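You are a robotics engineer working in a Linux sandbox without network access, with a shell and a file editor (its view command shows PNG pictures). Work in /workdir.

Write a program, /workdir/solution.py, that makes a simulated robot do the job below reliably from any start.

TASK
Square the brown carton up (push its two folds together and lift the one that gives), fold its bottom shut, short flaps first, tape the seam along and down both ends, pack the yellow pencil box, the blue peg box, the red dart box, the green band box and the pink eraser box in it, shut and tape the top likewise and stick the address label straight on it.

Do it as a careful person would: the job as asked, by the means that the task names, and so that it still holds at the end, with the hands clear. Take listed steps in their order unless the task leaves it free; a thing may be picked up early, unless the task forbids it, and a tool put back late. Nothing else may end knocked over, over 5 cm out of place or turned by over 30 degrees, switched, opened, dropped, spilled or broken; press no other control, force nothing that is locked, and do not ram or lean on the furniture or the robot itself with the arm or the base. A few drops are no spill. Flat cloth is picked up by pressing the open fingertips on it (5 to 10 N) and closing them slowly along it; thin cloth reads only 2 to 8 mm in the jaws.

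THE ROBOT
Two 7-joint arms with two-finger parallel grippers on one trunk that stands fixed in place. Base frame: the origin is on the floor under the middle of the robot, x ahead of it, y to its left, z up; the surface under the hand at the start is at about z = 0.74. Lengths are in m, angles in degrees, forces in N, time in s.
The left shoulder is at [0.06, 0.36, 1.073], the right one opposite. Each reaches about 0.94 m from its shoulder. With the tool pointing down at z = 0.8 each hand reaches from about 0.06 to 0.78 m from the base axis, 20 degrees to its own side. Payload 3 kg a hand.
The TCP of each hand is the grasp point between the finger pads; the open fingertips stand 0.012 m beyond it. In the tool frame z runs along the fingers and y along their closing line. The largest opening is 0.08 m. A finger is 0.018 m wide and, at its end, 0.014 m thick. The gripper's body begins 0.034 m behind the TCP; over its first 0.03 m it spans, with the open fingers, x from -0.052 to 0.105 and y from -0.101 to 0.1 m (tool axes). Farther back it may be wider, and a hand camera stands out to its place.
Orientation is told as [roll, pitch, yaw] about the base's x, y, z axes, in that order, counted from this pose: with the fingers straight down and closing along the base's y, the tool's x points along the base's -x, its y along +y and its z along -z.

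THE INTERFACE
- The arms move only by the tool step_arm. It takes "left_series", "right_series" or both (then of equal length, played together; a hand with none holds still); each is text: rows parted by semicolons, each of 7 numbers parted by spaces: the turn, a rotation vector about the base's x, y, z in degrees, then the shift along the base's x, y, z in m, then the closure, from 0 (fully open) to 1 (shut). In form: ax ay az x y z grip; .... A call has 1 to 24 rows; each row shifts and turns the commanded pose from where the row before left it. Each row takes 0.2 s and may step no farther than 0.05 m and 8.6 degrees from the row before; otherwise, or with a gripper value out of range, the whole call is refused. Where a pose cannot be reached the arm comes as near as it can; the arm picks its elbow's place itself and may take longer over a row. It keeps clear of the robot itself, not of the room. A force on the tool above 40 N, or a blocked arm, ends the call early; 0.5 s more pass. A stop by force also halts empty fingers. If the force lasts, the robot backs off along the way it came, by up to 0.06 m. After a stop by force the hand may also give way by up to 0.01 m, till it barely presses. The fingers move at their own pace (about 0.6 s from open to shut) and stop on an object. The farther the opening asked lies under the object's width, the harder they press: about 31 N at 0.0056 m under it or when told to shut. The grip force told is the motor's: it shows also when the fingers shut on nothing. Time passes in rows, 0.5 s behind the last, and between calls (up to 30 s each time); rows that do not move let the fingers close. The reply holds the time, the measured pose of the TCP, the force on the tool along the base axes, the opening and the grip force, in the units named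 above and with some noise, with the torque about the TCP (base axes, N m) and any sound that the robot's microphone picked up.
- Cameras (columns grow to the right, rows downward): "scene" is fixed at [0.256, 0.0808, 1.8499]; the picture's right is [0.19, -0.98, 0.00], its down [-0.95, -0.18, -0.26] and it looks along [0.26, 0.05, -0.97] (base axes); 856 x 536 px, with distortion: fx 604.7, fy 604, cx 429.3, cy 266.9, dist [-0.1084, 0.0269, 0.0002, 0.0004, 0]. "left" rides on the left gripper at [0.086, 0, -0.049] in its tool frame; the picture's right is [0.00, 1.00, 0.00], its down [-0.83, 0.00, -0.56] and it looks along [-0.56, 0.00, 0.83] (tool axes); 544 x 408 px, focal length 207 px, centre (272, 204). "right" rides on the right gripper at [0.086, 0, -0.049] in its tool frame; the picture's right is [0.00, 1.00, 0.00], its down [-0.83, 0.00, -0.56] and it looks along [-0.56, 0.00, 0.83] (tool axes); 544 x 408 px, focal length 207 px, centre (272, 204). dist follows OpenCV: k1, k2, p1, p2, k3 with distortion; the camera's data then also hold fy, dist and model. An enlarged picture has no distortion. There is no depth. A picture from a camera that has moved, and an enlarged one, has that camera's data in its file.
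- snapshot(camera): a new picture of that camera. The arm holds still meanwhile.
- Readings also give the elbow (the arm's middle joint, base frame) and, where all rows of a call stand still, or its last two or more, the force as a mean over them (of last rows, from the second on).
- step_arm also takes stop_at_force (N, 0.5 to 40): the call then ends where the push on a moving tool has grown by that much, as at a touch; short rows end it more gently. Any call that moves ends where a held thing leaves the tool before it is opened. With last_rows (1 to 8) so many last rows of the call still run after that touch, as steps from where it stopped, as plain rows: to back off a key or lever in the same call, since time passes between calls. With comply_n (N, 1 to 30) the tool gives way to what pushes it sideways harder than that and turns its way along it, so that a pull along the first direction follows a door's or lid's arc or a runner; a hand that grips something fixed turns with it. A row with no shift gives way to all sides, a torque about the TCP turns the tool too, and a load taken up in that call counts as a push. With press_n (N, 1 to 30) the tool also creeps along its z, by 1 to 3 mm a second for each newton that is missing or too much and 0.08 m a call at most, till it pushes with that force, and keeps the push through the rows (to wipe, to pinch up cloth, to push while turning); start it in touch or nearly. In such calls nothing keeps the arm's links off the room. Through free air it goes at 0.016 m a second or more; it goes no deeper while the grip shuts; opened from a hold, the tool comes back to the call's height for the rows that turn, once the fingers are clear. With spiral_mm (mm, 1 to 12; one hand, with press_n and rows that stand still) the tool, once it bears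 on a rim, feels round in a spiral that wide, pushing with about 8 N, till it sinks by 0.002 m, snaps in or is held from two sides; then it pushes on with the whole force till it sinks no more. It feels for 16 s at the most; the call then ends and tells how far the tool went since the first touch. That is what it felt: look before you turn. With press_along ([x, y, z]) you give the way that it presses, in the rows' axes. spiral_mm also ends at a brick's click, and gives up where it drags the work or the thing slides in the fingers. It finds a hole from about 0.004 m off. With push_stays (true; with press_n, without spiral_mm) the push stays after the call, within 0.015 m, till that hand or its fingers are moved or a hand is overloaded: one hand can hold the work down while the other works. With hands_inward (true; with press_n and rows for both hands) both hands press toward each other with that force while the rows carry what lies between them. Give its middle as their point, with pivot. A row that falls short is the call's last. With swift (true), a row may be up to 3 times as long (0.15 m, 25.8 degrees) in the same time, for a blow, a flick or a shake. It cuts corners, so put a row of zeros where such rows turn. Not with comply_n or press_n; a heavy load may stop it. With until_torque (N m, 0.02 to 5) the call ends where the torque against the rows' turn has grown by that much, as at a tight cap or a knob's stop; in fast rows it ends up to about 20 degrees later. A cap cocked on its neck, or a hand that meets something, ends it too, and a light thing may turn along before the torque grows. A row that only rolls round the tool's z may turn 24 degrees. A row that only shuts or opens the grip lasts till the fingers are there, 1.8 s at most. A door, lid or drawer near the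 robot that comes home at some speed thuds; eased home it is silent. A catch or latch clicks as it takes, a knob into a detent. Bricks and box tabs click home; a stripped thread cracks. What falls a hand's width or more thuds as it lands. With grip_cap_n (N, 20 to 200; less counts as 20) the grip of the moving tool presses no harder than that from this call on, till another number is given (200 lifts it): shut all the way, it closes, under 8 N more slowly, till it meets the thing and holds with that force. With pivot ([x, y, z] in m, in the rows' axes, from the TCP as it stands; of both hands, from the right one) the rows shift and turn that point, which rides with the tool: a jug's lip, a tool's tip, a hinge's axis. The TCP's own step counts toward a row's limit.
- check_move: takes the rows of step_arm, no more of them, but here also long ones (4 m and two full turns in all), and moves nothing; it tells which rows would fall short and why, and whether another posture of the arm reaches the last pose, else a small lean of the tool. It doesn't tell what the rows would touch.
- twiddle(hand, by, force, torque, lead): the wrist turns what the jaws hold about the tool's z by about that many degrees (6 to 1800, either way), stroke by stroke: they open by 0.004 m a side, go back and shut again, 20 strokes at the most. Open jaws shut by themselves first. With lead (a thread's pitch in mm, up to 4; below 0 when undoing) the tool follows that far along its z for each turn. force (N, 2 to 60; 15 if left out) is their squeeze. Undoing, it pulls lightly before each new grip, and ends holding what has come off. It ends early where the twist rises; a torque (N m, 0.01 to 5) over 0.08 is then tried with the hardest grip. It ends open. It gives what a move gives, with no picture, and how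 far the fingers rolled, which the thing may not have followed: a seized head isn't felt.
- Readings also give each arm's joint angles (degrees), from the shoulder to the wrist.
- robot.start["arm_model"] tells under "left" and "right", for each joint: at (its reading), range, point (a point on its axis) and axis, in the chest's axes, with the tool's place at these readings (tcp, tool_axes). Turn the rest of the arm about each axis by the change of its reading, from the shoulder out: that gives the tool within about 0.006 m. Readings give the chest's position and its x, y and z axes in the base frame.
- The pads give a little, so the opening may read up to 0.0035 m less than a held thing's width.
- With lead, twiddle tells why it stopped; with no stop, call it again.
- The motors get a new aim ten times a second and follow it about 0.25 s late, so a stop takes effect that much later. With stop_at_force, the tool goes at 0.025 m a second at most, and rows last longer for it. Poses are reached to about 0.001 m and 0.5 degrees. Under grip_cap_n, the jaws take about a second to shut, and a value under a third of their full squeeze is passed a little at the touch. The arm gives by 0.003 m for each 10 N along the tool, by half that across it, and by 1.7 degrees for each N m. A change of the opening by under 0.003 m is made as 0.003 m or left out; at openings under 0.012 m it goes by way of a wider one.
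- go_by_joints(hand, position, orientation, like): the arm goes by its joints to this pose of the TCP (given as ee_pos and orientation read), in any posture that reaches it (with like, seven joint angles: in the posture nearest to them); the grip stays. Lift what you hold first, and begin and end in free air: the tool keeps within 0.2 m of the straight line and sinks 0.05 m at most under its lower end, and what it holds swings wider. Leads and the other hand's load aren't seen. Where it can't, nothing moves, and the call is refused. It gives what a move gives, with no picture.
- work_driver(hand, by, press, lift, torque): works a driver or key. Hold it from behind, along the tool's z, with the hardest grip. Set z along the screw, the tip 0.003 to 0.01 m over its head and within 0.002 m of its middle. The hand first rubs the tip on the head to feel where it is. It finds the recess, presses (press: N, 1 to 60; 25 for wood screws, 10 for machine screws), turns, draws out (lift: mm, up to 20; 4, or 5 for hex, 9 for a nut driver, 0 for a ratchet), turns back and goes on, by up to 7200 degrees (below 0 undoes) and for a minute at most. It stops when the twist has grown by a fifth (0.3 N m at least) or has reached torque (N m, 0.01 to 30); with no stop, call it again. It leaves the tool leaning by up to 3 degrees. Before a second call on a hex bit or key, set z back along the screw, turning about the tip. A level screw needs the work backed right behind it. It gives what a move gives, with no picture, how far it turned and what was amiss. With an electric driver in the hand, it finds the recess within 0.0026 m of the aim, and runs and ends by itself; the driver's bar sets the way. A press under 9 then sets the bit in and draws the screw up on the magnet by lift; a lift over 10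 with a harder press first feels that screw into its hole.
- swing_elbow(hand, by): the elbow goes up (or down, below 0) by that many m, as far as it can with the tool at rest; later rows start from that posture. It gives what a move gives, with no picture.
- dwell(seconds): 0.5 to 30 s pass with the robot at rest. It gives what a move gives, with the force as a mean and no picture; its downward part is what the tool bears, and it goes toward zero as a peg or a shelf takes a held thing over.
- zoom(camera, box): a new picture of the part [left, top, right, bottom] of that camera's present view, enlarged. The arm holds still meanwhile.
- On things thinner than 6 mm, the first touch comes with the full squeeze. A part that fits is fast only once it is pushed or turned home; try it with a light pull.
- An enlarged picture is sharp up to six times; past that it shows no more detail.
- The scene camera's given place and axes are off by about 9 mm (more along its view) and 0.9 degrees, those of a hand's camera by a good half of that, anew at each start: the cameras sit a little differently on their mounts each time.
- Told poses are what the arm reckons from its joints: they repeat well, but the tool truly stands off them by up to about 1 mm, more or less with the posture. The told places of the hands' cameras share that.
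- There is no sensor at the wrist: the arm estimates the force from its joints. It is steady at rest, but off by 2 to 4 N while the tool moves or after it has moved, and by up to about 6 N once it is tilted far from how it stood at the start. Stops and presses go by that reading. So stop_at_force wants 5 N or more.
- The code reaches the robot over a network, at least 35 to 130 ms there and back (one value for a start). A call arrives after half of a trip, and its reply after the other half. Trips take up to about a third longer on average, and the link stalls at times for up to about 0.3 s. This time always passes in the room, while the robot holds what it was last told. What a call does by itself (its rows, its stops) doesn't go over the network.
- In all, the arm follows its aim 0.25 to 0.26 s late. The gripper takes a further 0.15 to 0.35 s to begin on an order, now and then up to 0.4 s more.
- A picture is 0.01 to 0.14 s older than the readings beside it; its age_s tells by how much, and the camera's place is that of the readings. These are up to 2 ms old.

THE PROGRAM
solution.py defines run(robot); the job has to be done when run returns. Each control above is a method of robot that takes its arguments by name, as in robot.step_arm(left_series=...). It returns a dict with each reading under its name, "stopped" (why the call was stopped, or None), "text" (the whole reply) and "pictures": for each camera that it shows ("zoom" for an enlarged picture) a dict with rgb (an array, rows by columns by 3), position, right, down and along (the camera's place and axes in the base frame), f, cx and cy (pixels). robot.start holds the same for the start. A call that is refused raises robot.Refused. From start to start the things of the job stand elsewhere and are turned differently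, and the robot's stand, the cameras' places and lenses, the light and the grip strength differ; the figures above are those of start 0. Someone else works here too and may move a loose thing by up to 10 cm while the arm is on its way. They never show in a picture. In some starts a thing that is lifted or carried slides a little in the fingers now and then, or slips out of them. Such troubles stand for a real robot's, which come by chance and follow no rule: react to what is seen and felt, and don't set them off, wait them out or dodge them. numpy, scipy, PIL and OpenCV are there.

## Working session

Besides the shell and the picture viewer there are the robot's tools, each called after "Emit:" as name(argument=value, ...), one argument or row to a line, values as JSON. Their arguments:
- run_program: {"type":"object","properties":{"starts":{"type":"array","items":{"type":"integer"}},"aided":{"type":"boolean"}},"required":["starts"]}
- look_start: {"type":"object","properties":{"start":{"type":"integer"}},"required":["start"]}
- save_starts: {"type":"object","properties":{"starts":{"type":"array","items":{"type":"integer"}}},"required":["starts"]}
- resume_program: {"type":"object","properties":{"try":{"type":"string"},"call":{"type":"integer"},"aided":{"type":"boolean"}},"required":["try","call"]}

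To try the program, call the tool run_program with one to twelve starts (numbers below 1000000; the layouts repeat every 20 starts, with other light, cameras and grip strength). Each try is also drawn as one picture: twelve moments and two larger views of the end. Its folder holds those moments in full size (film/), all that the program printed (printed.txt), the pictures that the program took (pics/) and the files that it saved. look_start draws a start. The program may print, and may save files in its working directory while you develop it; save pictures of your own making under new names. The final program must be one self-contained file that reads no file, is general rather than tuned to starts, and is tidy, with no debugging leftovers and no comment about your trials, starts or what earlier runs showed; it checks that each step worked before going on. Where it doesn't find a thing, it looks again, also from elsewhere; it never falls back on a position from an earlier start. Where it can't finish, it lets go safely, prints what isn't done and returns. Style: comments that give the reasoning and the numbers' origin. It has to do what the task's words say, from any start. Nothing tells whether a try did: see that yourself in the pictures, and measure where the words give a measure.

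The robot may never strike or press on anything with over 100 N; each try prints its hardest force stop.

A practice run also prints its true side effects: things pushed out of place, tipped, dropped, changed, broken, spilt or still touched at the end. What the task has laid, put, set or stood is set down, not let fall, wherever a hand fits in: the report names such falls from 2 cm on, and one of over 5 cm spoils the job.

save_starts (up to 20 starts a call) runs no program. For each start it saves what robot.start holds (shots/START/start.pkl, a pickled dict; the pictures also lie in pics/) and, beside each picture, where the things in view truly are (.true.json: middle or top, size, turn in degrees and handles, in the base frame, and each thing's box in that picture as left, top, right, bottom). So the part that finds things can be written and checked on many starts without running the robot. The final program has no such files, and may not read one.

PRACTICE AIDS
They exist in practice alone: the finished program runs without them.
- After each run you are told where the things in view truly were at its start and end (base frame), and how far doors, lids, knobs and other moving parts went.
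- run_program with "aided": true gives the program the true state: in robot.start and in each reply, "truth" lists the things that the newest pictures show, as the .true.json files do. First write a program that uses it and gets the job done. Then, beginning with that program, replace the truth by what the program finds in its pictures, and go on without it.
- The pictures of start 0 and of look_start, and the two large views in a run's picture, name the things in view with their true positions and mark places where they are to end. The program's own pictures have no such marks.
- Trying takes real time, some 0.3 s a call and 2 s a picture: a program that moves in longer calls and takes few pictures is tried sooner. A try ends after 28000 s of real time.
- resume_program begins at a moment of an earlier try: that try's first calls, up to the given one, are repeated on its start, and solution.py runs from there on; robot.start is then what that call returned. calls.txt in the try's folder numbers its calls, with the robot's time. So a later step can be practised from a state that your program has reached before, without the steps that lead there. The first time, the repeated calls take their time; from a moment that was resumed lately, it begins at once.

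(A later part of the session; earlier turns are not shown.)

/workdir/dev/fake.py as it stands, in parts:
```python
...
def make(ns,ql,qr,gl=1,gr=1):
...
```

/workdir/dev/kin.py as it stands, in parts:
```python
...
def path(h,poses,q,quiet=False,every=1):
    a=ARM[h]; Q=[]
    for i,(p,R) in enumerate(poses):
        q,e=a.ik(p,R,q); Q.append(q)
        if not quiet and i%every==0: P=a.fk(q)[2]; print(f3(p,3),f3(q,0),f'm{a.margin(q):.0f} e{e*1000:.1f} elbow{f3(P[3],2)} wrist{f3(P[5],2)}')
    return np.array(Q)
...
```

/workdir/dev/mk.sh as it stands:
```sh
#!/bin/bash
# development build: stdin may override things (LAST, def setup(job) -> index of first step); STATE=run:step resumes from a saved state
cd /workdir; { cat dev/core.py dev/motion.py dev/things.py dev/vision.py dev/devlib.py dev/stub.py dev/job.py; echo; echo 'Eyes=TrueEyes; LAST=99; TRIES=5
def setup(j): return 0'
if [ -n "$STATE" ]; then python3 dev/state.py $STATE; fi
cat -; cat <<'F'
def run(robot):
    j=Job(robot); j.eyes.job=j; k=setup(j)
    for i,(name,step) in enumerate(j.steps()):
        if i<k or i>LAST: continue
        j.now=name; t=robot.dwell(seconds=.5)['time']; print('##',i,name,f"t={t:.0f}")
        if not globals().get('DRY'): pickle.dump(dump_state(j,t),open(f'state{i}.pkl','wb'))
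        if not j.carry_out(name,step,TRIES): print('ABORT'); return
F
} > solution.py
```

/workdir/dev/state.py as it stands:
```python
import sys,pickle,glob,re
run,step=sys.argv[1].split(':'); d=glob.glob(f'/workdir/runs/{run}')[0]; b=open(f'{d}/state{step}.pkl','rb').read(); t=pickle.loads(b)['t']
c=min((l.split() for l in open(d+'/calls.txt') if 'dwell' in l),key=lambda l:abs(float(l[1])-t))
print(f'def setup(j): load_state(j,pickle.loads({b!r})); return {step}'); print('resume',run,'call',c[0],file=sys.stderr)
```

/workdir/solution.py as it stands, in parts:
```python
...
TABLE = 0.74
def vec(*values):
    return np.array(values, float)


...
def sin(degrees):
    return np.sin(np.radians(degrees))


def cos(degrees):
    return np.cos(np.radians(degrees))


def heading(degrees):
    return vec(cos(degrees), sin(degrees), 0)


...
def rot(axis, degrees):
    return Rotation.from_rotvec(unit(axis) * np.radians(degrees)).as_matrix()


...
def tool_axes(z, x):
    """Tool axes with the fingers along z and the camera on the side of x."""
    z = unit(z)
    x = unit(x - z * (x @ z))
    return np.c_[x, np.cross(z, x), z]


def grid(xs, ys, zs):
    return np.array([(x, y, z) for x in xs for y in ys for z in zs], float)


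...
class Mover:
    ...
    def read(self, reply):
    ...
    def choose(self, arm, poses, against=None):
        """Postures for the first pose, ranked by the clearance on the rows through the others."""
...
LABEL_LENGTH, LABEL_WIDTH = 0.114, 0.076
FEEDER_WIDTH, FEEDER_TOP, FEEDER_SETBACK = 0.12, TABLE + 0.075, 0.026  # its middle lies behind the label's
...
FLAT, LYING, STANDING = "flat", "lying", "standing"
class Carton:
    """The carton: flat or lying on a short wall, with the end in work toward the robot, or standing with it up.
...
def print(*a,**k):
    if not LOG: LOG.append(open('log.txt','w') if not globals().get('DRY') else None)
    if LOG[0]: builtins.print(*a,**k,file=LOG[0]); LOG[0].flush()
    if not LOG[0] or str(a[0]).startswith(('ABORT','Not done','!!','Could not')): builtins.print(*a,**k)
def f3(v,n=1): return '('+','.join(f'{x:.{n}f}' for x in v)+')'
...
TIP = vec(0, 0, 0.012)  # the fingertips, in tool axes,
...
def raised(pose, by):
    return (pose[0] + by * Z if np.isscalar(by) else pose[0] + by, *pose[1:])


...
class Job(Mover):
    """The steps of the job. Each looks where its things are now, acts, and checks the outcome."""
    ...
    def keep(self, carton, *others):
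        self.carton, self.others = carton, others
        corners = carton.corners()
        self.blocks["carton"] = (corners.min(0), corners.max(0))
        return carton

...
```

```bash
cd /workdir; dev/mk.sh </dev/null; cat > /tmp/lab.py <<'E'
import sys,pickle; sys.path.insert(0,'/workdir/dev'); import fake,numpy as np
ns={'DRY':1}; exec(open('/workdir/solution.py').read(),ns); globals().update(ns)
r=fake.make(ns,(6,-28,0,146,0,62,33),(-6,-28,-3,145,-1,62,19),0,0); ns['Eyes']=lambda r:None
j=Job(r); j.wall=.6; j.leaflet=.65; arm=j.right
def axes(ahead,pitch,side,flip): return tool_axes(ahead*cos(pitch)-Z*sin(pitch),flip*np.cross(Z,ahead))@rot(Y,side)
def low(pose):
    pts=np.r_[grid((-.03,.03),(-.101,.101),(-.034,-.09)),grid((-.052,.105),(-.03,.03),(-.034,-.09))]
    return (pose[0]+pts@pose[1].T)[:,2].min()-TABLE
def pick(m,a,R):
    ahead=heading(a); pinch=(m-ahead*(LABEL_LENGTH/2-.014)+Z*.001-R@TIP,R); way=[raised(pinch,-R@Z*.04),pinch,raised(pinch,Z*.14+ahead*.028)]
    q,c=j.choose(arm,way); return (c.max(),q[c.argmax()],low(pinch)) if len(c) else (-9,np.zeros(7),0)
def place(x,R):
    c=Carton(x,.05,0,0,STANDING,np.full((2,4),90.)); j.keep(c); s,n=c.s,c.n; far=c.top+n*.026-s*LABEL_LENGTH/2
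    arc=[(far+.098*(s*cos(a)+Z*sin(a))-R@TIP,R) for a in (50,42,34,26,18,12,8.5)]
    away=[raised(arc[-1],Z*.005+s*.024),raised(arc[-1],Z*.03+s*.04+n*.04),raised(arc[-1],Z*.12+n*.16)]
    q,c=j.choose(arm,[raised(arc[0],.05)]+arc+away); return (c.max(),q[c.argmax()]) if len(c) else (-9,np.zeros(7))
if __name__=='__main__':
  for flip in (1,-1):
    for pitch,side in ((40,15),(46,25),(40,35),(52,35),(52,15),(60,15),(60,35),(68,15),(52,50),(46,0),(52,-15),(52,-35)):
        o=[pick(vec(*m,FEEDER_TOP),a,axes(heading(a),pitch,side,flip)) for m,a in (((.403,-.458),-15),((.40,-.36),0),((.47,-.47),7))]; p=place(.436,axes(X,pitch,side,flip))
        print(flip,pitch,side,f'low {o[0][2]*1e3:.0f}',*[f'{c:.2f}' for c,q,l in o],f3(o[0][1],0),'place',f'{p[0]:.2f}',f3(p[1],0))
E
python3 /tmp/lab.py
```

```text
1 40 15 low 22 -0.63 -1.25 0.85 (33,-36,-87,174,150,19,-113) place 0.27 (-63,3,110,142,-113,25,-127)
1 46 25 low 27 0.39 0.04 0.74 (40,-47,-94,166,139,2,-105) place 0.57 (-48,16,91,141,-127,21,-125)
1 40 35 low 12 0.01 0.65 0.99 (33,-43,-92,174,83,15,-55) place 0.09 (-50,39,90,146,-146,33,-129)
1 52 35 low 30 0.46 0.48 1.10 (46,-62,-101,155,139,-17,-109) place 0.65 (-51,49,88,144,-129,30,-147)
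1 52 15 low 43 0.00 -0.71 0.59 (6,-16,-30,174,136,19,-59) place 0.45 (-55,-34,89,133,-103,-19,-117)
1 60 15 low 57 0.27 0.04 0.65 (30,-19,-51,169,132,6,-53) place 0.79 (-51,8,92,143,-73,14,-167)
1 60 35 low 43 0.21 0.23 1.20 (52,-57,-101,151,146,-20,-107) place 0.93 (-47,32,82,139,-122,11,-139)
1 68 15 low 72 0.28 0.29 0.77 (56,-24,-81,158,151,-9,-79) place 0.59 (-43,75,97,140,-99,72,-171)
1 52 50 low 19 0.42 0.28 1.55 (73,-8,-126,164,71,56,-31) place 0.29 (99,-2,-54,142,143,24,-21)
1 46 0 low 0 -9.00 -9.00 0.53 (0,0,0,0,0,0,0) place 0.40 (-34,45,94,140,-101,74,-153)
1 52 -15 low 43 0.00 -0.71 0.42 (-33,-16,24,174,-139,20,-121) place 0.85 (-21,32,85,130,-79,76,-159)
1 52 -35 low 30 0.00 -0.75 0.61 (62,-15,-57,174,-99,58,-147) place 0.82 (61,16,0,118,-48,75,-171)
-1 40 15 low 22 -4.22 -9.00 -9.00 (-53,-69,129,172,163,16,-145) place 0.66 (-19,43,87,133,-95,92,31)
-1 46 25 low 27 0.20 0.04 0.16 (-71,-46,93,166,-143,4,107) place 1.03 (-12,73,94,125,-104,124,25)
-1 40 35 low 12 -0.15 -2.37 0.31 (-65,-27,87,174,-95,31,59) place 1.32 (-3,65,87,118,-97,127,31)
-1 52 35 low 30 0.00 -0.75 0.61 (62,-15,-57,174,-99,58,33) place 0.82 (61,16,0,118,-48,75,9)
-1 52 15 low 43 0.00 -0.71 0.42 (-33,-16,24,174,-139,20,59) place 0.85 (-21,32,85,130,-79,76,21)
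-1 60 15 low 57 0.25 0.04 0.52 (-56,-17,44,169,-134,8,51) place 1.02 (-21,73,98,127,-96,109,17)
-1 60 35 low 43 0.16 -0.69 0.78 (90,45,-59,151,160,-17,-189) place 0.53 (69,16,-10,116,-40,74,-1)
-1 68 15 low 72 0.31 0.29 0.57 (94,23,-101,158,-152,-8,77) place 1.21 (-22,69,97,123,-87,103,13)
-1 52 50 low 19 0.36 0.28 0.57 (-71,49,81,164,-97,107,35) place -0.18 (75,26,-13,106,-40,90,5)
-1 46 0 low 0 -9.00 -9.00 0.69 (0,0,0,0,0,0,0) place 0.40 (-34,45,94,140,-101,74,27)
-1 52 -15 low 43 -0.24 -0.71 0.43 (19,-19,-46,172,139,16,113) place 0.45 (-55,-34,89,133,-103,-19,63)
-1 52 -35 low 30 0.46 0.48 0.87 (46,-62,-101,155,139,-17,71) place 0.65 (-51,49,88,144,-129,30,33)
```

```bash
cd /workdir; grep -n '' runs/111_start130/log.txt | sed -n '/## 14/,$p' | grep 'way\|refused\|Could\| q ' | head -24 | cut -c1-140; awk '$0~/go_by_joints/' runs/111_start130/calls.txt | tail -32 | head -14 | cut -c1-250
```

```text
173:  !way left (15,-7,0,131,11,60,-44) (19,-7,-4,131,10,60,-43)
176:  !way right (39,-62,-88,156,146,-23,-107) (39,-64,-86,157,141,-25,-101)
177:  !way right (46,-62,-101,155,139,-17,-109) (45,-64,-99,157,132,-18,-101)
179:  !way right (32,-49,-53,150,116,-20,-101) (33,-50,-53,152,110,-21,-95)
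180:  !refused it found no way there; nothing moved [ 33. -50. -53. 152. 110. -21. -95.] [ -73.   31.  113.  143.  -96.   15. -162.]
181:Could not stick the label on: the right arm finds no clear way to [0.42 0.02 0.97]
183:   q (6,-28,-0,146,-0,62,33) (33,-50,-53,152,110,-21,-95)
186:  !way right (13,-40,-33,135,122,-9,-105) (12,-40,-32,136,118,-8,-100)
189:Could not stick the label on: the right arm finds no clear way to [0.43 0.02 0.97]
191:   q (28,-5,9,140,1,45,-55) (-11,-27,2,145,1,62,17)
195:Could not stick the label on: the right arm finds no clear way to [0.43 0.02 0.97]
197:   q (29,-4,9,139,1,45,-55) (-10,-27,2,145,1,62,17)
201:Could not stick the label on: the right arm finds no clear way to [0.43 0.02 0.97]
203:   q (29,-4,8,139,1,45,-55) (-10,-27,1,145,1,62,17)
205:  !way left (44,-4,-7,139,-1,45,-53) (36,-4,1,139,-0,45,-54)
208:Could not stick the label on: the right arm finds no clear way to [0.43 0.02 0.97]
210:   q (36,-4,1,139,-0,45,-54) (-10,-27,1,145,1,62,17)
343 647.3 s go_by_joints
356 668.4 s go_by_joints
357 671.5 s go_by_joints
358 672.5 s go_by_joints
383 712.7 s go_by_joints
384 715.4 s go_by_joints
389 725.2 s go_by_joints
391 730.5 s go_by_joints
393 733.4 s go_by_joints
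396 737.2 s go_by_joints
397 739.8 s go_by_joints
399 743.4 s go_by_joints
401 746.7 s go_by_joints
402 749.6 s go_by_joints
```

```bash
cd /workdir; ls dev; wc -l dev/*.py; grep -n "def label" -A120 dev/job.py | head -220
```

```text
b.sh
cal.pkl
col.py
core.py
devlib.py
dry.py
dryall.sh
dryjob.py
e.sh
ed.py
fake.py
fallback1.py
fin.sh
head.py
job.py
job_c10.py
job_c11.py
job_c14.py
keep.py
kin.py
last.py
lay.py
lg.sh
mk.sh
mont.py
motion.py
off.py
pv.py
rect.py
ref.pkl
run.py
st1.py
st2.py
state.py
stub.py
tbox.py
tcal.py
tcart2.py
tcarton.py
tfind.py
tgun.py
thandle.py
things.py
tshut.py
vis.py
vision.py
vision0.py
vision_c10.py
vision_c11.py
xlib.py
    58 dev/col.py
   192 dev/core.py
    53 dev/devlib.py
     3 dev/dry.py
    42 dev/dryjob.py
     5 dev/ed.py
    27 dev/fake.py
  1768 dev/fallback1.py
     5 dev/head.py
   873 dev/job.py
   688 dev/job_c10.py
   749 dev/job_c11.py
   873 dev/job_c14.py
    45 dev/keep.py
    75 dev/kin.py
     3 dev/last.py
     6 dev/lay.py
    23 dev/mont.py
   204 dev/motion.py
    41 dev/off.py
    17 dev/pv.py
     6 dev/rect.py
    10 dev/run.py
    88 dev/st1.py
    49 dev/st2.py
     4 dev/state.py
    90 dev/stub.py
    13 dev/tbox.py
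     7 dev/tcal.py
    16 dev/tcart2.py
    22 dev/tcarton.py
    26 dev/tfind.py
    16 dev/tgun.py
    14 dev/thandle.py
    98 dev/things.py
    11 dev/tshut.py
     9 dev/vis.py
   500 dev/vision.py
   105 dev/vision0.py
   440 dev/vision_c10.py
   468 dev/vision_c11.py
   119 dev/xlib.py
  7861 total
790:    def label(self):
791-        """Lay the label along the seam from its far end on; the left hand pins that end, then dabs it down."""
792-        left, right, carton = self.left, self.right, self.carton
793-        if not right.thing:
794-            self.take_label()
795-        s, n, R = carton.s, carton.n, rot(Z, carton.yaw) @ self.label_axes
796-        place = carton.top + n * 0.026  # on the right flap, where the leaflet shows it
797-        far = place - s * LABEL_LENGTH / 2
798-        arc = [(far + 0.098 * (s * cos(a) + Z * sin(a)) - R @ TIP, R) for a in (50, 42, 34, 26, 18, 12, 8.5)]
799-        away = [raised(arc[-1], Z * 0.005 + s * 0.024), raised(arc[-1], Z * 0.03 + s * 0.04 + n * 0.04),
800-                raised(arc[-1], Z * 0.12 + n * 0.16)]
801-        self.reach(right, [raised(arc[0], 0.05)] + arc + away)
802-        right.carry()
803-        self.line(right, arc, step=0.012)
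804-        Q = leaning(-s, 28, -s - n)
805-
806-        def dab(along, across, up):
807-            return place + s * along + n * across + Z * up - lowest_tip(Q), Q, SHUT
808-
809-        self.jaws(left, 0)
810-        self.reach(left, [dab(-0.048, -0.02, 0.06), dab(-0.048, -0.02, 0)])
811-        self.line(left, dab(-0.048, -0.02, 0.01))
812-        self.line(left, dab(-0.048, -0.02, -0.003), step=0.005)
813-        self.show("pinned")  # DEV
814-        self.line(right, (*raised(right.pose, 0.005), closure(0.012)))
815-        self.wait()
816-        self.line(right, away[0], step=0.003)
817-        self.line(right, away[1:])
818-        self.line(left, dab(-0.048, -0.02, 0.012), step=0.01)
819-        for along in (-0.015, 0.015, 0.044):
820-            self.line(left, [dab(along, 0, 0.016), dab(along, 0, -0.003), dab(along, 0, -0.003), dab(along, 0, 0.014)], step=0.008)
821-        self.shift(left, Z * 0.08)
822-        carton = self.see_carton(left)
823-        slant = self.eyes.label_slant(self.carton_view, carton)
824-        print("   label slant", slant)  # DEV
825-        if slant is None or abs(slant) > 8:
826-            raise Failed("the label does not lie straight on the carton")
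827-
828-    # -------- the whole
829-
830-    def let_go(self):
831-        """Draw the hands back from whatever they touch, and lay down the gun or a box.
832-
833-        The left one comes last: if tape still joins the gun to the carton, it holds the carton meanwhile.
834-        """
835-        for arm in (self.right, self.left):
836-            with suppress(Failed):
837-                if not arm.thing:
838-                    self.jaws(arm, arm.width + 0.016)
839-                if arm.thing or arm.pose[0][2] < 1:
840-                    self.shift(arm, Z * 0.1 - arm.pose[1] @ Z * 0.03, step=0.02)
841-                if arm.thing not in (None, "address label"):
842-                    self.put_back(arm)
843-        for arm in self.arms:
844-            with suppress(Failed):
845-                self.park(arm)
846-
847-    def carry_out(self, name, step, tries=7):
848-        """After a mishap the hands draw back, the carton is looked at anew, and the step begins again."""
849-        for attempt in range(tries):
850-            try:
851-                if attempt and self.carton:
852-                    self.see_carton(self.left)
853-                step()
854-                return True
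855-            except (Failed, self.robot.Refused) as failure:
856-                print(f"Could not {name}: {failure}")
857-                self.show(); self.q(); self.look(A(.48, 0, .85), .9)  # DEV
858-                self.let_go()
859-        return False
860-
861-    def steps(self):
862-        return [("look round", self.survey),
863-                ("square the carton", self.square),
864-                ("stand it bottom up", self.stand_up),
865-                ("fold the bottom shut", self.fold_shut),
866-                ("tape the bottom", self.tape),
867-                ("lay the carton down", self.lay_down),
868-                ("stand it top up", self.stand_up),
869-                *[("pack the " + name, lambda name=name: self.pack(name)) for name in BOXES],
870-                ("fold the top shut", self.fold_shut),
871-                ("tape the top", self.tape),
872-                ("stick the label on", self.label),
873-                ("take the hands clear", lambda: [self.park(arm) for arm in self.arms])]
```

```bash
cd /workdir; cat dev/core.py dev/motion.py
```

```text
import math
from contextlib import suppress
from functools import cached_property
from itertools import combinations, islice, permutations

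import cv2
import numpy as np
from scipy.optimize import least_squares
from scipy.spatial.transform import Rotation

# ---------------------------------------------------------------- geometry

X, Y, Z = np.eye(3)
DOWN = np.diag([-1.0, 1.0, -1.0])  # tool axes at roll = pitch = yaw = 0
TABLE = 0.74


def vec(*values):
    return np.array(values, float)


def unit(v):
    return np.asarray(v, float) / np.linalg.norm(v)


def sin(degrees):
    return np.sin(np.radians(degrees))


def cos(degrees):
    return np.cos(np.radians(degrees))


def heading(degrees):
    return vec(cos(degrees), sin(degrees), 0)


def bearing(way):
    return np.degrees(np.arctan2(way[1], way[0]))


def wrap(degrees, period=360):
    return (degrees + period / 2) % period - period / 2


def rot(axis, degrees):
    return Rotation.from_rotvec(unit(axis) * np.radians(degrees)).as_matrix()


def turn_between(a, b):
    """Rotation vector (degrees, base axes) that takes the axes a to the axes b."""
    return Rotation.from_matrix(b @ np.swapaxes(a, -1, -2)).as_rotvec(degrees=True)


def tool_axes(z, x):
    """Tool axes with the fingers along z and the camera on the side of x."""
    z = unit(z)
    x = unit(x - z * (x @ z))
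    return np.c_[x, np.cross(z, x), z]


def grid(xs, ys, zs):
    return np.array([(x, y, z) for x in xs for y in ys for z in zs], float)


def split(start, goal, step, turn):
    """Poses after start up to goal, in equal steps of at most step m and turn degrees."""
    w = turn_between(start[1], goal[1])
    n = max(1, math.ceil(max(np.linalg.norm(goal[0] - start[0]) / step, np.linalg.norm(w) / turn) - 1e-6))
    return n, lambda f: (start[0] + (goal[0] - start[0]) * f,
                         Rotation.from_rotvec(w * f, degrees=True).as_matrix() @ start[1])


class Failed(Exception):
    """A step did not work; the text says what was seen or felt."""


class NoWay(Failed):
    """No clear way leads to a pose; nothing has moved."""


# ---------------------------------------------------------------- arm model
# step_arm keeps the arms off each other but not off the room, and the room's wall runs
# close by the left shoulder. So the program carries a model of the arms and chooses, before
# each stretch of work, a posture from which that stretch stays clear of everything.

# Link lengths and ranges are those of robot.start["arm_model"] with all joints turned to zero.
JOINT_LOW = vec(-164, -99, -164, 6, -164, -33, -209)
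JOINT_HIGH = vec(164, 99, 164, 174, 164, 179, 119)
UPPER_ARM, FOREARM, WRIST = vec(0.0825, 0, 0.316), vec(-0.0825, 0, 0.384), vec(-0.088, 0, 0.207)

# Balls (x, y, z, radius) that fill the right arm's outline, link by link; the left arm is its
# mirror image. Each list is told from the joint that carries it, the last from the TCP.
LINK_BALLS = [np.array(balls) for balls in (
    [(0, 0.06, 0, 0.062), (0, -0.06, 0, 0.062), (0, 0, -0.1, 0.062)],
    [(0, 0, 0.1, 0.062), (0, 0, 0.16, 0.06), (0, 0, 0.22, 0.06)],
    [(0, 0.068, 0, 0.056), (0, 0, 0, 0.056), (0, -0.068, 0, 0.056), (-0.05, 0, -0.04, 0.055)],
    [(-0.05, 0, 0.04, 0.055), (-0.0825, 0, 0.1, 0.06), (-0.0825, 0, 0.16, 0.06)],
    [(0, 0.04, -0.18, 0.05), (0, 0.075, -0.13, 0.035), (0, 0.09, -0.08, 0.033), (0, 0.075, 0, 0.055)],
    [(0, 0, 0, 0.052), (-0.045, 0, 0, 0.05), (-0.088, 0, -0.035, 0.048), (-0.088, 0, 0.01, 0.048)],
    [(0, y, z, 0.024) for y in (-0.08, -0.04, 0, 0.04, 0.08) for z in (-0.056, -0.085)]
    + [(0.092, 0, -0.066, 0.026), (-0.04, 0, -0.063, 0.02), (0, 0, -0.125, 0.046), (0, 0, -0.16, 0.046)])]
SHOULDER_BALLS = 6  # so many of them make up the shoulder and the upper arm,
ARM_BALLS = 21  # and so many the arm without its hand


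def about(axis, degrees):
    """Stack of rotations about the y (1) or z (2) axis."""
    c, s = cos(degrees), sin(degrees)
    m = np.zeros(np.shape(c) + (3, 3))
    i, j = (axis + 1) % 3, (axis + 2) % 3
    m[..., axis, axis], m[..., i, i], m[..., j, j], m[..., j, i], m[..., i, j] = 1, c, c, s, -s
    return m


def joint_margin(q):
    return np.minimum(q - JOINT_LOW, JOINT_HIGH - q).min(-1)


class Arm:
    """One arm: its model, the pose it was last told and what it carries."""

    def __init__(self, name, chest):
        self.name = name
        self.sign = 1 if name == "right" else -1
        self.shoulder = chest + vec(0.06, -0.36 * self.sign, 0)
        self.thing, self.held = None, 0.0  # the name and the width of what the hand holds
        self.load = np.zeros((0, 4))  # balls round it, in tool axes
        self.pose = self.grip = None  # as last told
        self.joints = self.measured = self.force = self.moment = self.width = self.squeeze = None  # as last read

    def carry(self, thing=None, balls=()):
        """Note what the hand holds from now on, or that it is empty."""
        self.thing, self.held, self.load = thing, self.width if thing else 0.0, np.reshape(balls, (-1, 4))

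    def links(self, q):
        """Origin and axes of each link, for any stack of postures."""
        axes, R = [], np.eye(3)
        for i in range(7):
            R = R @ (about(1, q[..., i]) if i % 2 else about(2, self.sign * q[..., i]))
            axes.append(R)
        shoulder = self.shoulder + np.zeros(q.shape[:-1] + (3,))
        elbow = shoulder + axes[2] @ UPPER_ARM
        wrist = elbow + axes[3] @ FOREARM
        return [shoulder, shoulder, elbow, elbow, wrist, wrist, wrist + axes[5] @ WRIST], axes

    def balls(self, q):
        """Centres and radii of the balls round the arm and its load."""
        sets = [b * vec(1, self.sign, 1, 1) for b in LINK_BALLS]
        sets[-1] = np.r_[sets[-1], [(0, k * (self.width / 2 + 0.005), -0.005, 0.017) for k in (1, -1)], self.load]
        centres = [o[..., None, :] + b[:, :3] @ np.swapaxes(R, -1, -2) for o, R, b in zip(*self.links(q), sets)]
        return np.concatenate(centres, -2), np.concatenate(sets)[:, 3]

    def postures(self, pose):
        """All postures that reach a pose, in closed form, for every second degree of the last joint."""
        q7 = np.arange(JOINT_LOW[6], JOINT_HIGH[6], 2.0)
        hand = pose[1] @ about(2, -self.sign * q7)
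        reach = pose[0] - self.shoulder - hand @ WRIST
        upper, fore = np.linalg.norm(UPPER_ARM), np.linalg.norm(FOREARM)
        with np.errstate(invalid="ignore"):  # out of reach gives NaN, which the last line drops
            q4 = np.degrees(np.arccos(((reach ** 2).sum(1) - upper ** 2 - fore ** 2) / (2 * upper * fore))
                            + np.arcsin(UPPER_ARM[0] / upper) - np.arcsin(FOREARM[0] / fore))
            a, b = about(1, -q4) @ UPPER_ARM + FOREARM, np.einsum("nji,nj->ni", hand, reach)
            roll = np.degrees(np.arcsin(-b[:, 1] / a[:, 0]))
            found = []
            for q5 in (roll, 180 - roll):
                q6 = np.degrees(np.arctan2(a[:, 0] * cos(q5), a[:, 2]) - np.arctan2(b[:, 0], b[:, 2]))
                m = hand @ np.swapaxes(about(1, q4) @ about(2, q5) @ about(1, q6), 1, 2)
                for k in (1, -1):
                    q1, q2, q3 = np.degrees([np.arctan2(k * m[:, 1, 2], k * m[:, 0, 2]), k * np.arccos(m[:, 2, 2]),
                                             np.arctan2(k * m[:, 2, 1], -k * m[:, 2, 0])])
                    found.append(np.c_[wrap(np.c_[self.sign * q1, q2, self.sign * q3, q4, self.sign * q5, q6]), q7])
            found = np.concatenate(found)
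            return found[joint_margin(found) > 0]

    def follow(self, q, poses):
        """Postures along a path of rows, which the arm follows with the least turning of its joints."""
        path = [q]
        for start, goal in zip(poses, poses[1:]):
            n, at = split(start, goal, 0.04, 8)
            for k in range(1, n + 1):
                p, R = at(k / n)
                for _ in range(2):
                    origins, axes = self.links(q)
                    spin = np.stack([A[..., 1] if i % 2 else self.sign * A[..., 2] for i, A in enumerate(axes)], -2)
                    lever = origins[6][..., None, :] - np.stack(origins[:1] * 3 + origins[3:], -2)
                    J = np.concatenate([np.cross(spin, lever), spin], -1)
                    error = np.concatenate([p - origins[6], np.radians(turn_between(axes[6], R))], -1)
                    gain = np.linalg.solve(np.swapaxes(J, -1, -2) @ J + 1e-5 * np.eye(6), error[..., None])
                    q = q + np.degrees(J @ gain)[..., 0]
                path.append(q)
        return np.stack(path, -2)


# ---------------------------------------------------------------- moving


def gap(a, b):
    """Least distance between two sets of balls, for each posture of the first."""
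    apart = np.linalg.norm(a[0][..., :, None, :] - b[0], axis=-1)
    return (apart - a[1][:, None] - b[1]).min((-1, -2))


class Mover:
    """The robot's controls in terms of poses (TCP, tool axes), with the checks that they lack."""

    def __init__(self, robot):
        self.robot = robot
        reading = robot.dwell(seconds=0.5)
        self.chest = np.array(reading["chest position"])
        self.arms = self.left, self.right = Arm("left", self.chest), Arm("right", self.chest)
        self.sounds = []
        self.wall = 0.51  # y of the room's wall: just beside the left shoulder till it has been seen
        self.leaflet = 0.62  # x of the leaflet's foot, likewise at its nearest
        self.blocks = {}  # things that stand in the way, as (lowest corner, highest corner)
        self.trails = {arm: [] for arm in self.arms}  # the postures that each arm last came through
        self.seen = {}  # where each loose thing was last seen or held
        self.read(reading)
        for arm in self.arms:
            arm.pose = arm.measured
            arm.grip = 1.0 if arm.squeeze > 5 else float(np.clip(1 - arm.width / 0.08, 0, 1))

    def read(self, reply):
        for arm in self.arms:
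            turn = Rotation.from_euler("xyz", reply[arm.name + "_orientation"], degrees=True)
            arm.measured = (np.array(reply[arm.name + "_ee_pos"]), turn.as_matrix() @ DOWN)
            arm.joints = np.array(reply[arm.name + "_joint angles"])
            arm.force = np.array(reply[arm.name + "_ft_force"])
            arm.moment = np.array(reply[arm.name + "_moment"])
            arm.width, arm.squeeze = reply[arm.name + "_width"], reply[arm.name + "_gripper_force"]
        for line in reply["text"].split("\n"):
            if line.startswith("heard"):
                self.sounds += line.split(":", 1)[1].replace(",", " ").split()
        return reply

    def other(self, arm):
        return self.right if arm is self.left else self.left

    def check(self, stopped, moved=()):
        """After a call: raise what went wrong in it."""
        if stopped:
            for arm in moved:
                arm.pose = arm.measured
        for arm in self.arms:
            if arm.thing and (arm.width < arm.held / 2 - 0.002 or arm in moved and "left the tool" in (stopped or "")):
                thing, self.seen[arm.thing] = arm.thing, vec(*arm.measured[0][:2], TABLE + 0.02)
                arm.carry()
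                raise Failed(f"the {thing} has slipped out of the fingers")
        if stopped:
            raise Failed("the arm was stopped: " + stopped)

    def wait(self, seconds=0.5):
        self.check(self.read(self.robot.dwell(seconds=seconds))["stopped"])

    def rows(self, ways, step=0.045, turn=8.0):
        """Take one hand, or both in step, through poses (TCP, axes[, closure]), by so many m and degrees a row."""
        ways = {arm: [way] if isinstance(way, tuple) else way for arm, way in ways.items()}
        lines = {arm: [] for arm in ways}
        for i in range(len(next(iter(ways.values())))):
            legs = {arm: split(lines[arm][-1] if i else arm.pose, way[i], step, turn) for arm, way in ways.items()}
            n = max(leg[0] for leg in legs.values())
            for arm, way in ways.items():
                grip = way[i][2] if len(way[i]) > 2 else lines[arm][-1][2] if i else arm.grip
                lines[arm] += [(*legs[arm][1](k / n), grip) for k in range(1, n + 1)]
        self.audit(lines)  # DEV
        for first in range(0, len(next(iter(lines.values()))), 24):
            series = {}
            for arm, line in lines.items():
                text = []
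                for p, R, arm.grip in line[first:first + 24]:
                    text.append(" ".join(f"{v:.6f}" for v in (*turn_between(arm.pose[1], R), *(p - arm.pose[0]), arm.grip)))
                    arm.pose = (p, R)
                series[arm.name + "_series"] = "; ".join(text)
            self.check(self.read(self.robot.step_arm(**series))["stopped"], lines)

    def line(self, arm, poses, **options):
        self.rows({arm: poses}, **options)

    def shift(self, arm, by, **options):
        self.line(arm, (arm.pose[0] + by, arm.pose[1]), **options)

    def jaws(self, arm, opening):
        """Set the opening (m) and wait for the fingers."""
        self.line(arm, (*arm.pose, max(0, 1 - opening / 0.08)))
        self.wait()

    def off_leaflet(self, points):
        """Distance from the leaflet, a sheet of 0.297 m that leans back by 27 degrees."""
        x, z = points[..., 0], points[..., 2] - TABLE
        return np.maximum(cos(27) * (self.leaflet - x) + sin(27) * z, z - 0.297 * cos(27))

    def room(self, arm, q, in_transit, against=None):
        """Clearance of postures, 1 being ample and 0 a touch or a joint at its end.

        At work the hand is meant to be near things, so then only the arm is kept off them.
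        against gives postures of the other arm, where it will not stay as it is.
        """
        centres, radii = arm.balls(q)
        x, y, z = np.moveaxis(centres, -1, 0)
        free = self.off_leaflet(centres)
        free = np.minimum(free, z - TABLE - 0.08)  # the label feeder is the tallest of the low things
        free = np.minimum(free, x + 0.2)  # what stands behind the robot is never seen
        for low, high in self.blocks.values():
            free = np.minimum(free, np.linalg.norm(np.clip(centres, low, high) - centres, axis=-1))
        free = (free - radii)[..., :None if in_transit else ARM_BALLS].min(-1)
        own = np.linalg.norm(centres[..., ARM_BALLS - 4:, None, :] - centres[..., None, :SHOULDER_BALLS, :], axis=-1)
        own = (own - radii[ARM_BALLS - 4:, None] - radii[:SHOULDER_BALLS]).min((-1, -2))
        own = np.minimum(own, np.linalg.norm(centres[..., SHOULDER_BALLS + 1, :] - self.chest, axis=-1) - 0.22)  # elbow and trunk
        other = self.other(arm)
        apart = np.min([gap((centres, radii), other.balls(p)) for p in ([other.joints] if against is None else against)], 0)
        # Nearer than about 0.02 m to itself the robot swings an elbow away, on the left into the wall.
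        return np.stack([joint_margin(q) / 20, (self.wall - (y + radii).max(-1)) / 0.025, free / 0.03,
                         (own - 0.015) / 0.04, (apart - 0.02) / 0.04])

    def is_clear(self, arm, postures):
        """Whether the straight way in joint space through postures is free. Its ends may lie near things."""
        if min(map(joint_margin, postures[1:])) < 2:
            return False
        way = np.concatenate([np.linspace(a, b, 4 + int(np.abs(b - a).max() / 5)) for a, b in zip(postures, postures[1:])])
        tcp = arm.links(way)[0][6]
        gone = np.r_[0, np.cumsum(np.linalg.norm(np.diff(tcp, axis=0), axis=1))]
        room = self.room(arm, way, True)[1:]
        needed = np.minimum(0.4, np.minimum(room[:, :1] + gone / 0.15, room[:, -1:] + (gone[-1] - gone) / 0.15))
        return (room > needed - 0.1).all() and tcp[:, 2].min() > min(tcp[0, 2], tcp[-1, 2]) - 0.03

    def choose(self, arm, poses, against=None):
        """Postures for the first pose, ranked by the clearance on the rows through the others."""
        q = arm.postures(poses[0])
        q = q[(np.abs(q[:, 0]) < 100) & (np.abs(q[:, 2]) < 130)]  # upper arm neither behind the back nor wrung
        if not len(q):
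            return q, q[:, 0]
        q = q[::max(1, len(q) // 70)]
        path = arm.follow(q, poses)
        keep = np.unique(np.linspace(0, path.shape[1] - 1, 12).round().astype(int))
        clear = np.minimum(self.room(arm, path[:, keep], False, against).min((0, 2)), joint_margin(path).min(1) / 20)
        # A joint that whirls on a short row tells of a singular posture, where the model can't be trusted.
        clear = np.minimum(clear, (32 - np.abs(np.diff(path, axis=1)).max((1, 2), initial=0)) / 16)
        order = np.argsort(np.abs(q - arm.joints).sum(1) / 2000 + np.abs(q[:, 2]) / 300 - np.minimum(clear, 1))
        return q[order], clear[order]

    def reach(self, arm, poses, against=None):
        """Go through free air to the first pose, in a posture that suits the rows through the others."""
        poses = [poses] if isinstance(poses, tuple) else poses
        options, clear = self.choose(arm, poses, against)
        goals = options[clear > max(0, clear.max(initial=0) - 0.35)][:6]
        self.plan_note(arm, options, clear, poses, against)  # DEV
        for _ in range(3):
            ways = self.ways(arm, goals, poses[0])
            way = next((w for w in ways if self.is_clear(arm, [arm.joints] + w)), None)
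            if way is None:
                break
            self.trails[arm] = [arm.joints] + way[:-1]
            try:
                for q in way:
                    self.swing(arm, q)
                return
            except self.robot.Refused as refusal:
                print("  !refused", refusal, np.round(arm.joints), np.round(q))  # DEV
                goals = goals[np.abs(goals - way[-1]).max(1) > 10]
        raise NoWay(f"the {arm.name} arm finds no clear way to {np.round(poses[0][0], 2)}")

    def swing(self, arm, goal):
        """Go straight in joint space, in pieces so nearly straight for the tool that go_by_joints keeps to them."""
        start = arm.joints
        origins, axes = arm.links(start + (goal - start) * np.linspace(0, 1, 9)[:, None])
        tcp, R = origins[6], axes[6][-1]
        if np.linalg.norm(tcp - np.linspace(tcp[0], tcp[-1], 9), axis=1).max() < 0.12 and \
                tcp[:, 2].min() > min(tcp[0, 2], tcp[-1, 2]) - 0.03 and np.abs(goal - start).max() < 150:
            angles = Rotation.from_matrix(R @ DOWN).as_euler("xyz", degrees=True)
            try:
                reply = self.read(self.robot.go_by_joints(
                    hand=arm.name, position=tcp[-1].tolist(), orientation=angles.tolist(), like=goal.tolist()))
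            except self.robot.Refused:  # it refuses wide turns of a loaded hand, but not their halves
                if np.abs(goal - start).max() < 25:
                    raise
            else:
                arm.pose = (tcp[-1], R)
                self.way_note(arm, goal)  # DEV
                return self.check(reply["stopped"], [arm])
        self.swing(arm, (start + goal) / 2)
        self.swing(arm, goal)

    def ways(self, arm, goals, pose):
        """Ways to the goal postures: straight, over higher poses, back by the last way, by ever wider detours."""
        yield from ([q] for q in goals)
        for rise in (0.06, 0.12, 0.2):
            above_start = arm.follow(arm.joints, [arm.pose, (arm.pose[0] + rise * Z, arm.pose[1])])[-1]
            for q in goals:
                above_goal = arm.follow(q, [pose, (pose[0] + rise * Z, pose[1])])[-1]
                yield from ([above_goal, q], [above_start, q], [above_start, above_goal, q])
        yield from (self.trails[arm][::-1] + [q] for q in goals)
        chance = np.random.default_rng(0)
        for spread in np.linspace(8, 50, 120):
            for q in goals[:3]:
                ends = [arm.follow(p, [at, (at[0] + 0.05 * Z, at[1])])[-1] for p, at in ((arm.joints, arm.pose), (q, pose))]
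                yield [ends[0], np.mean(ends, 0) + chance.normal(0, spread, 7), ends[1], q]
```

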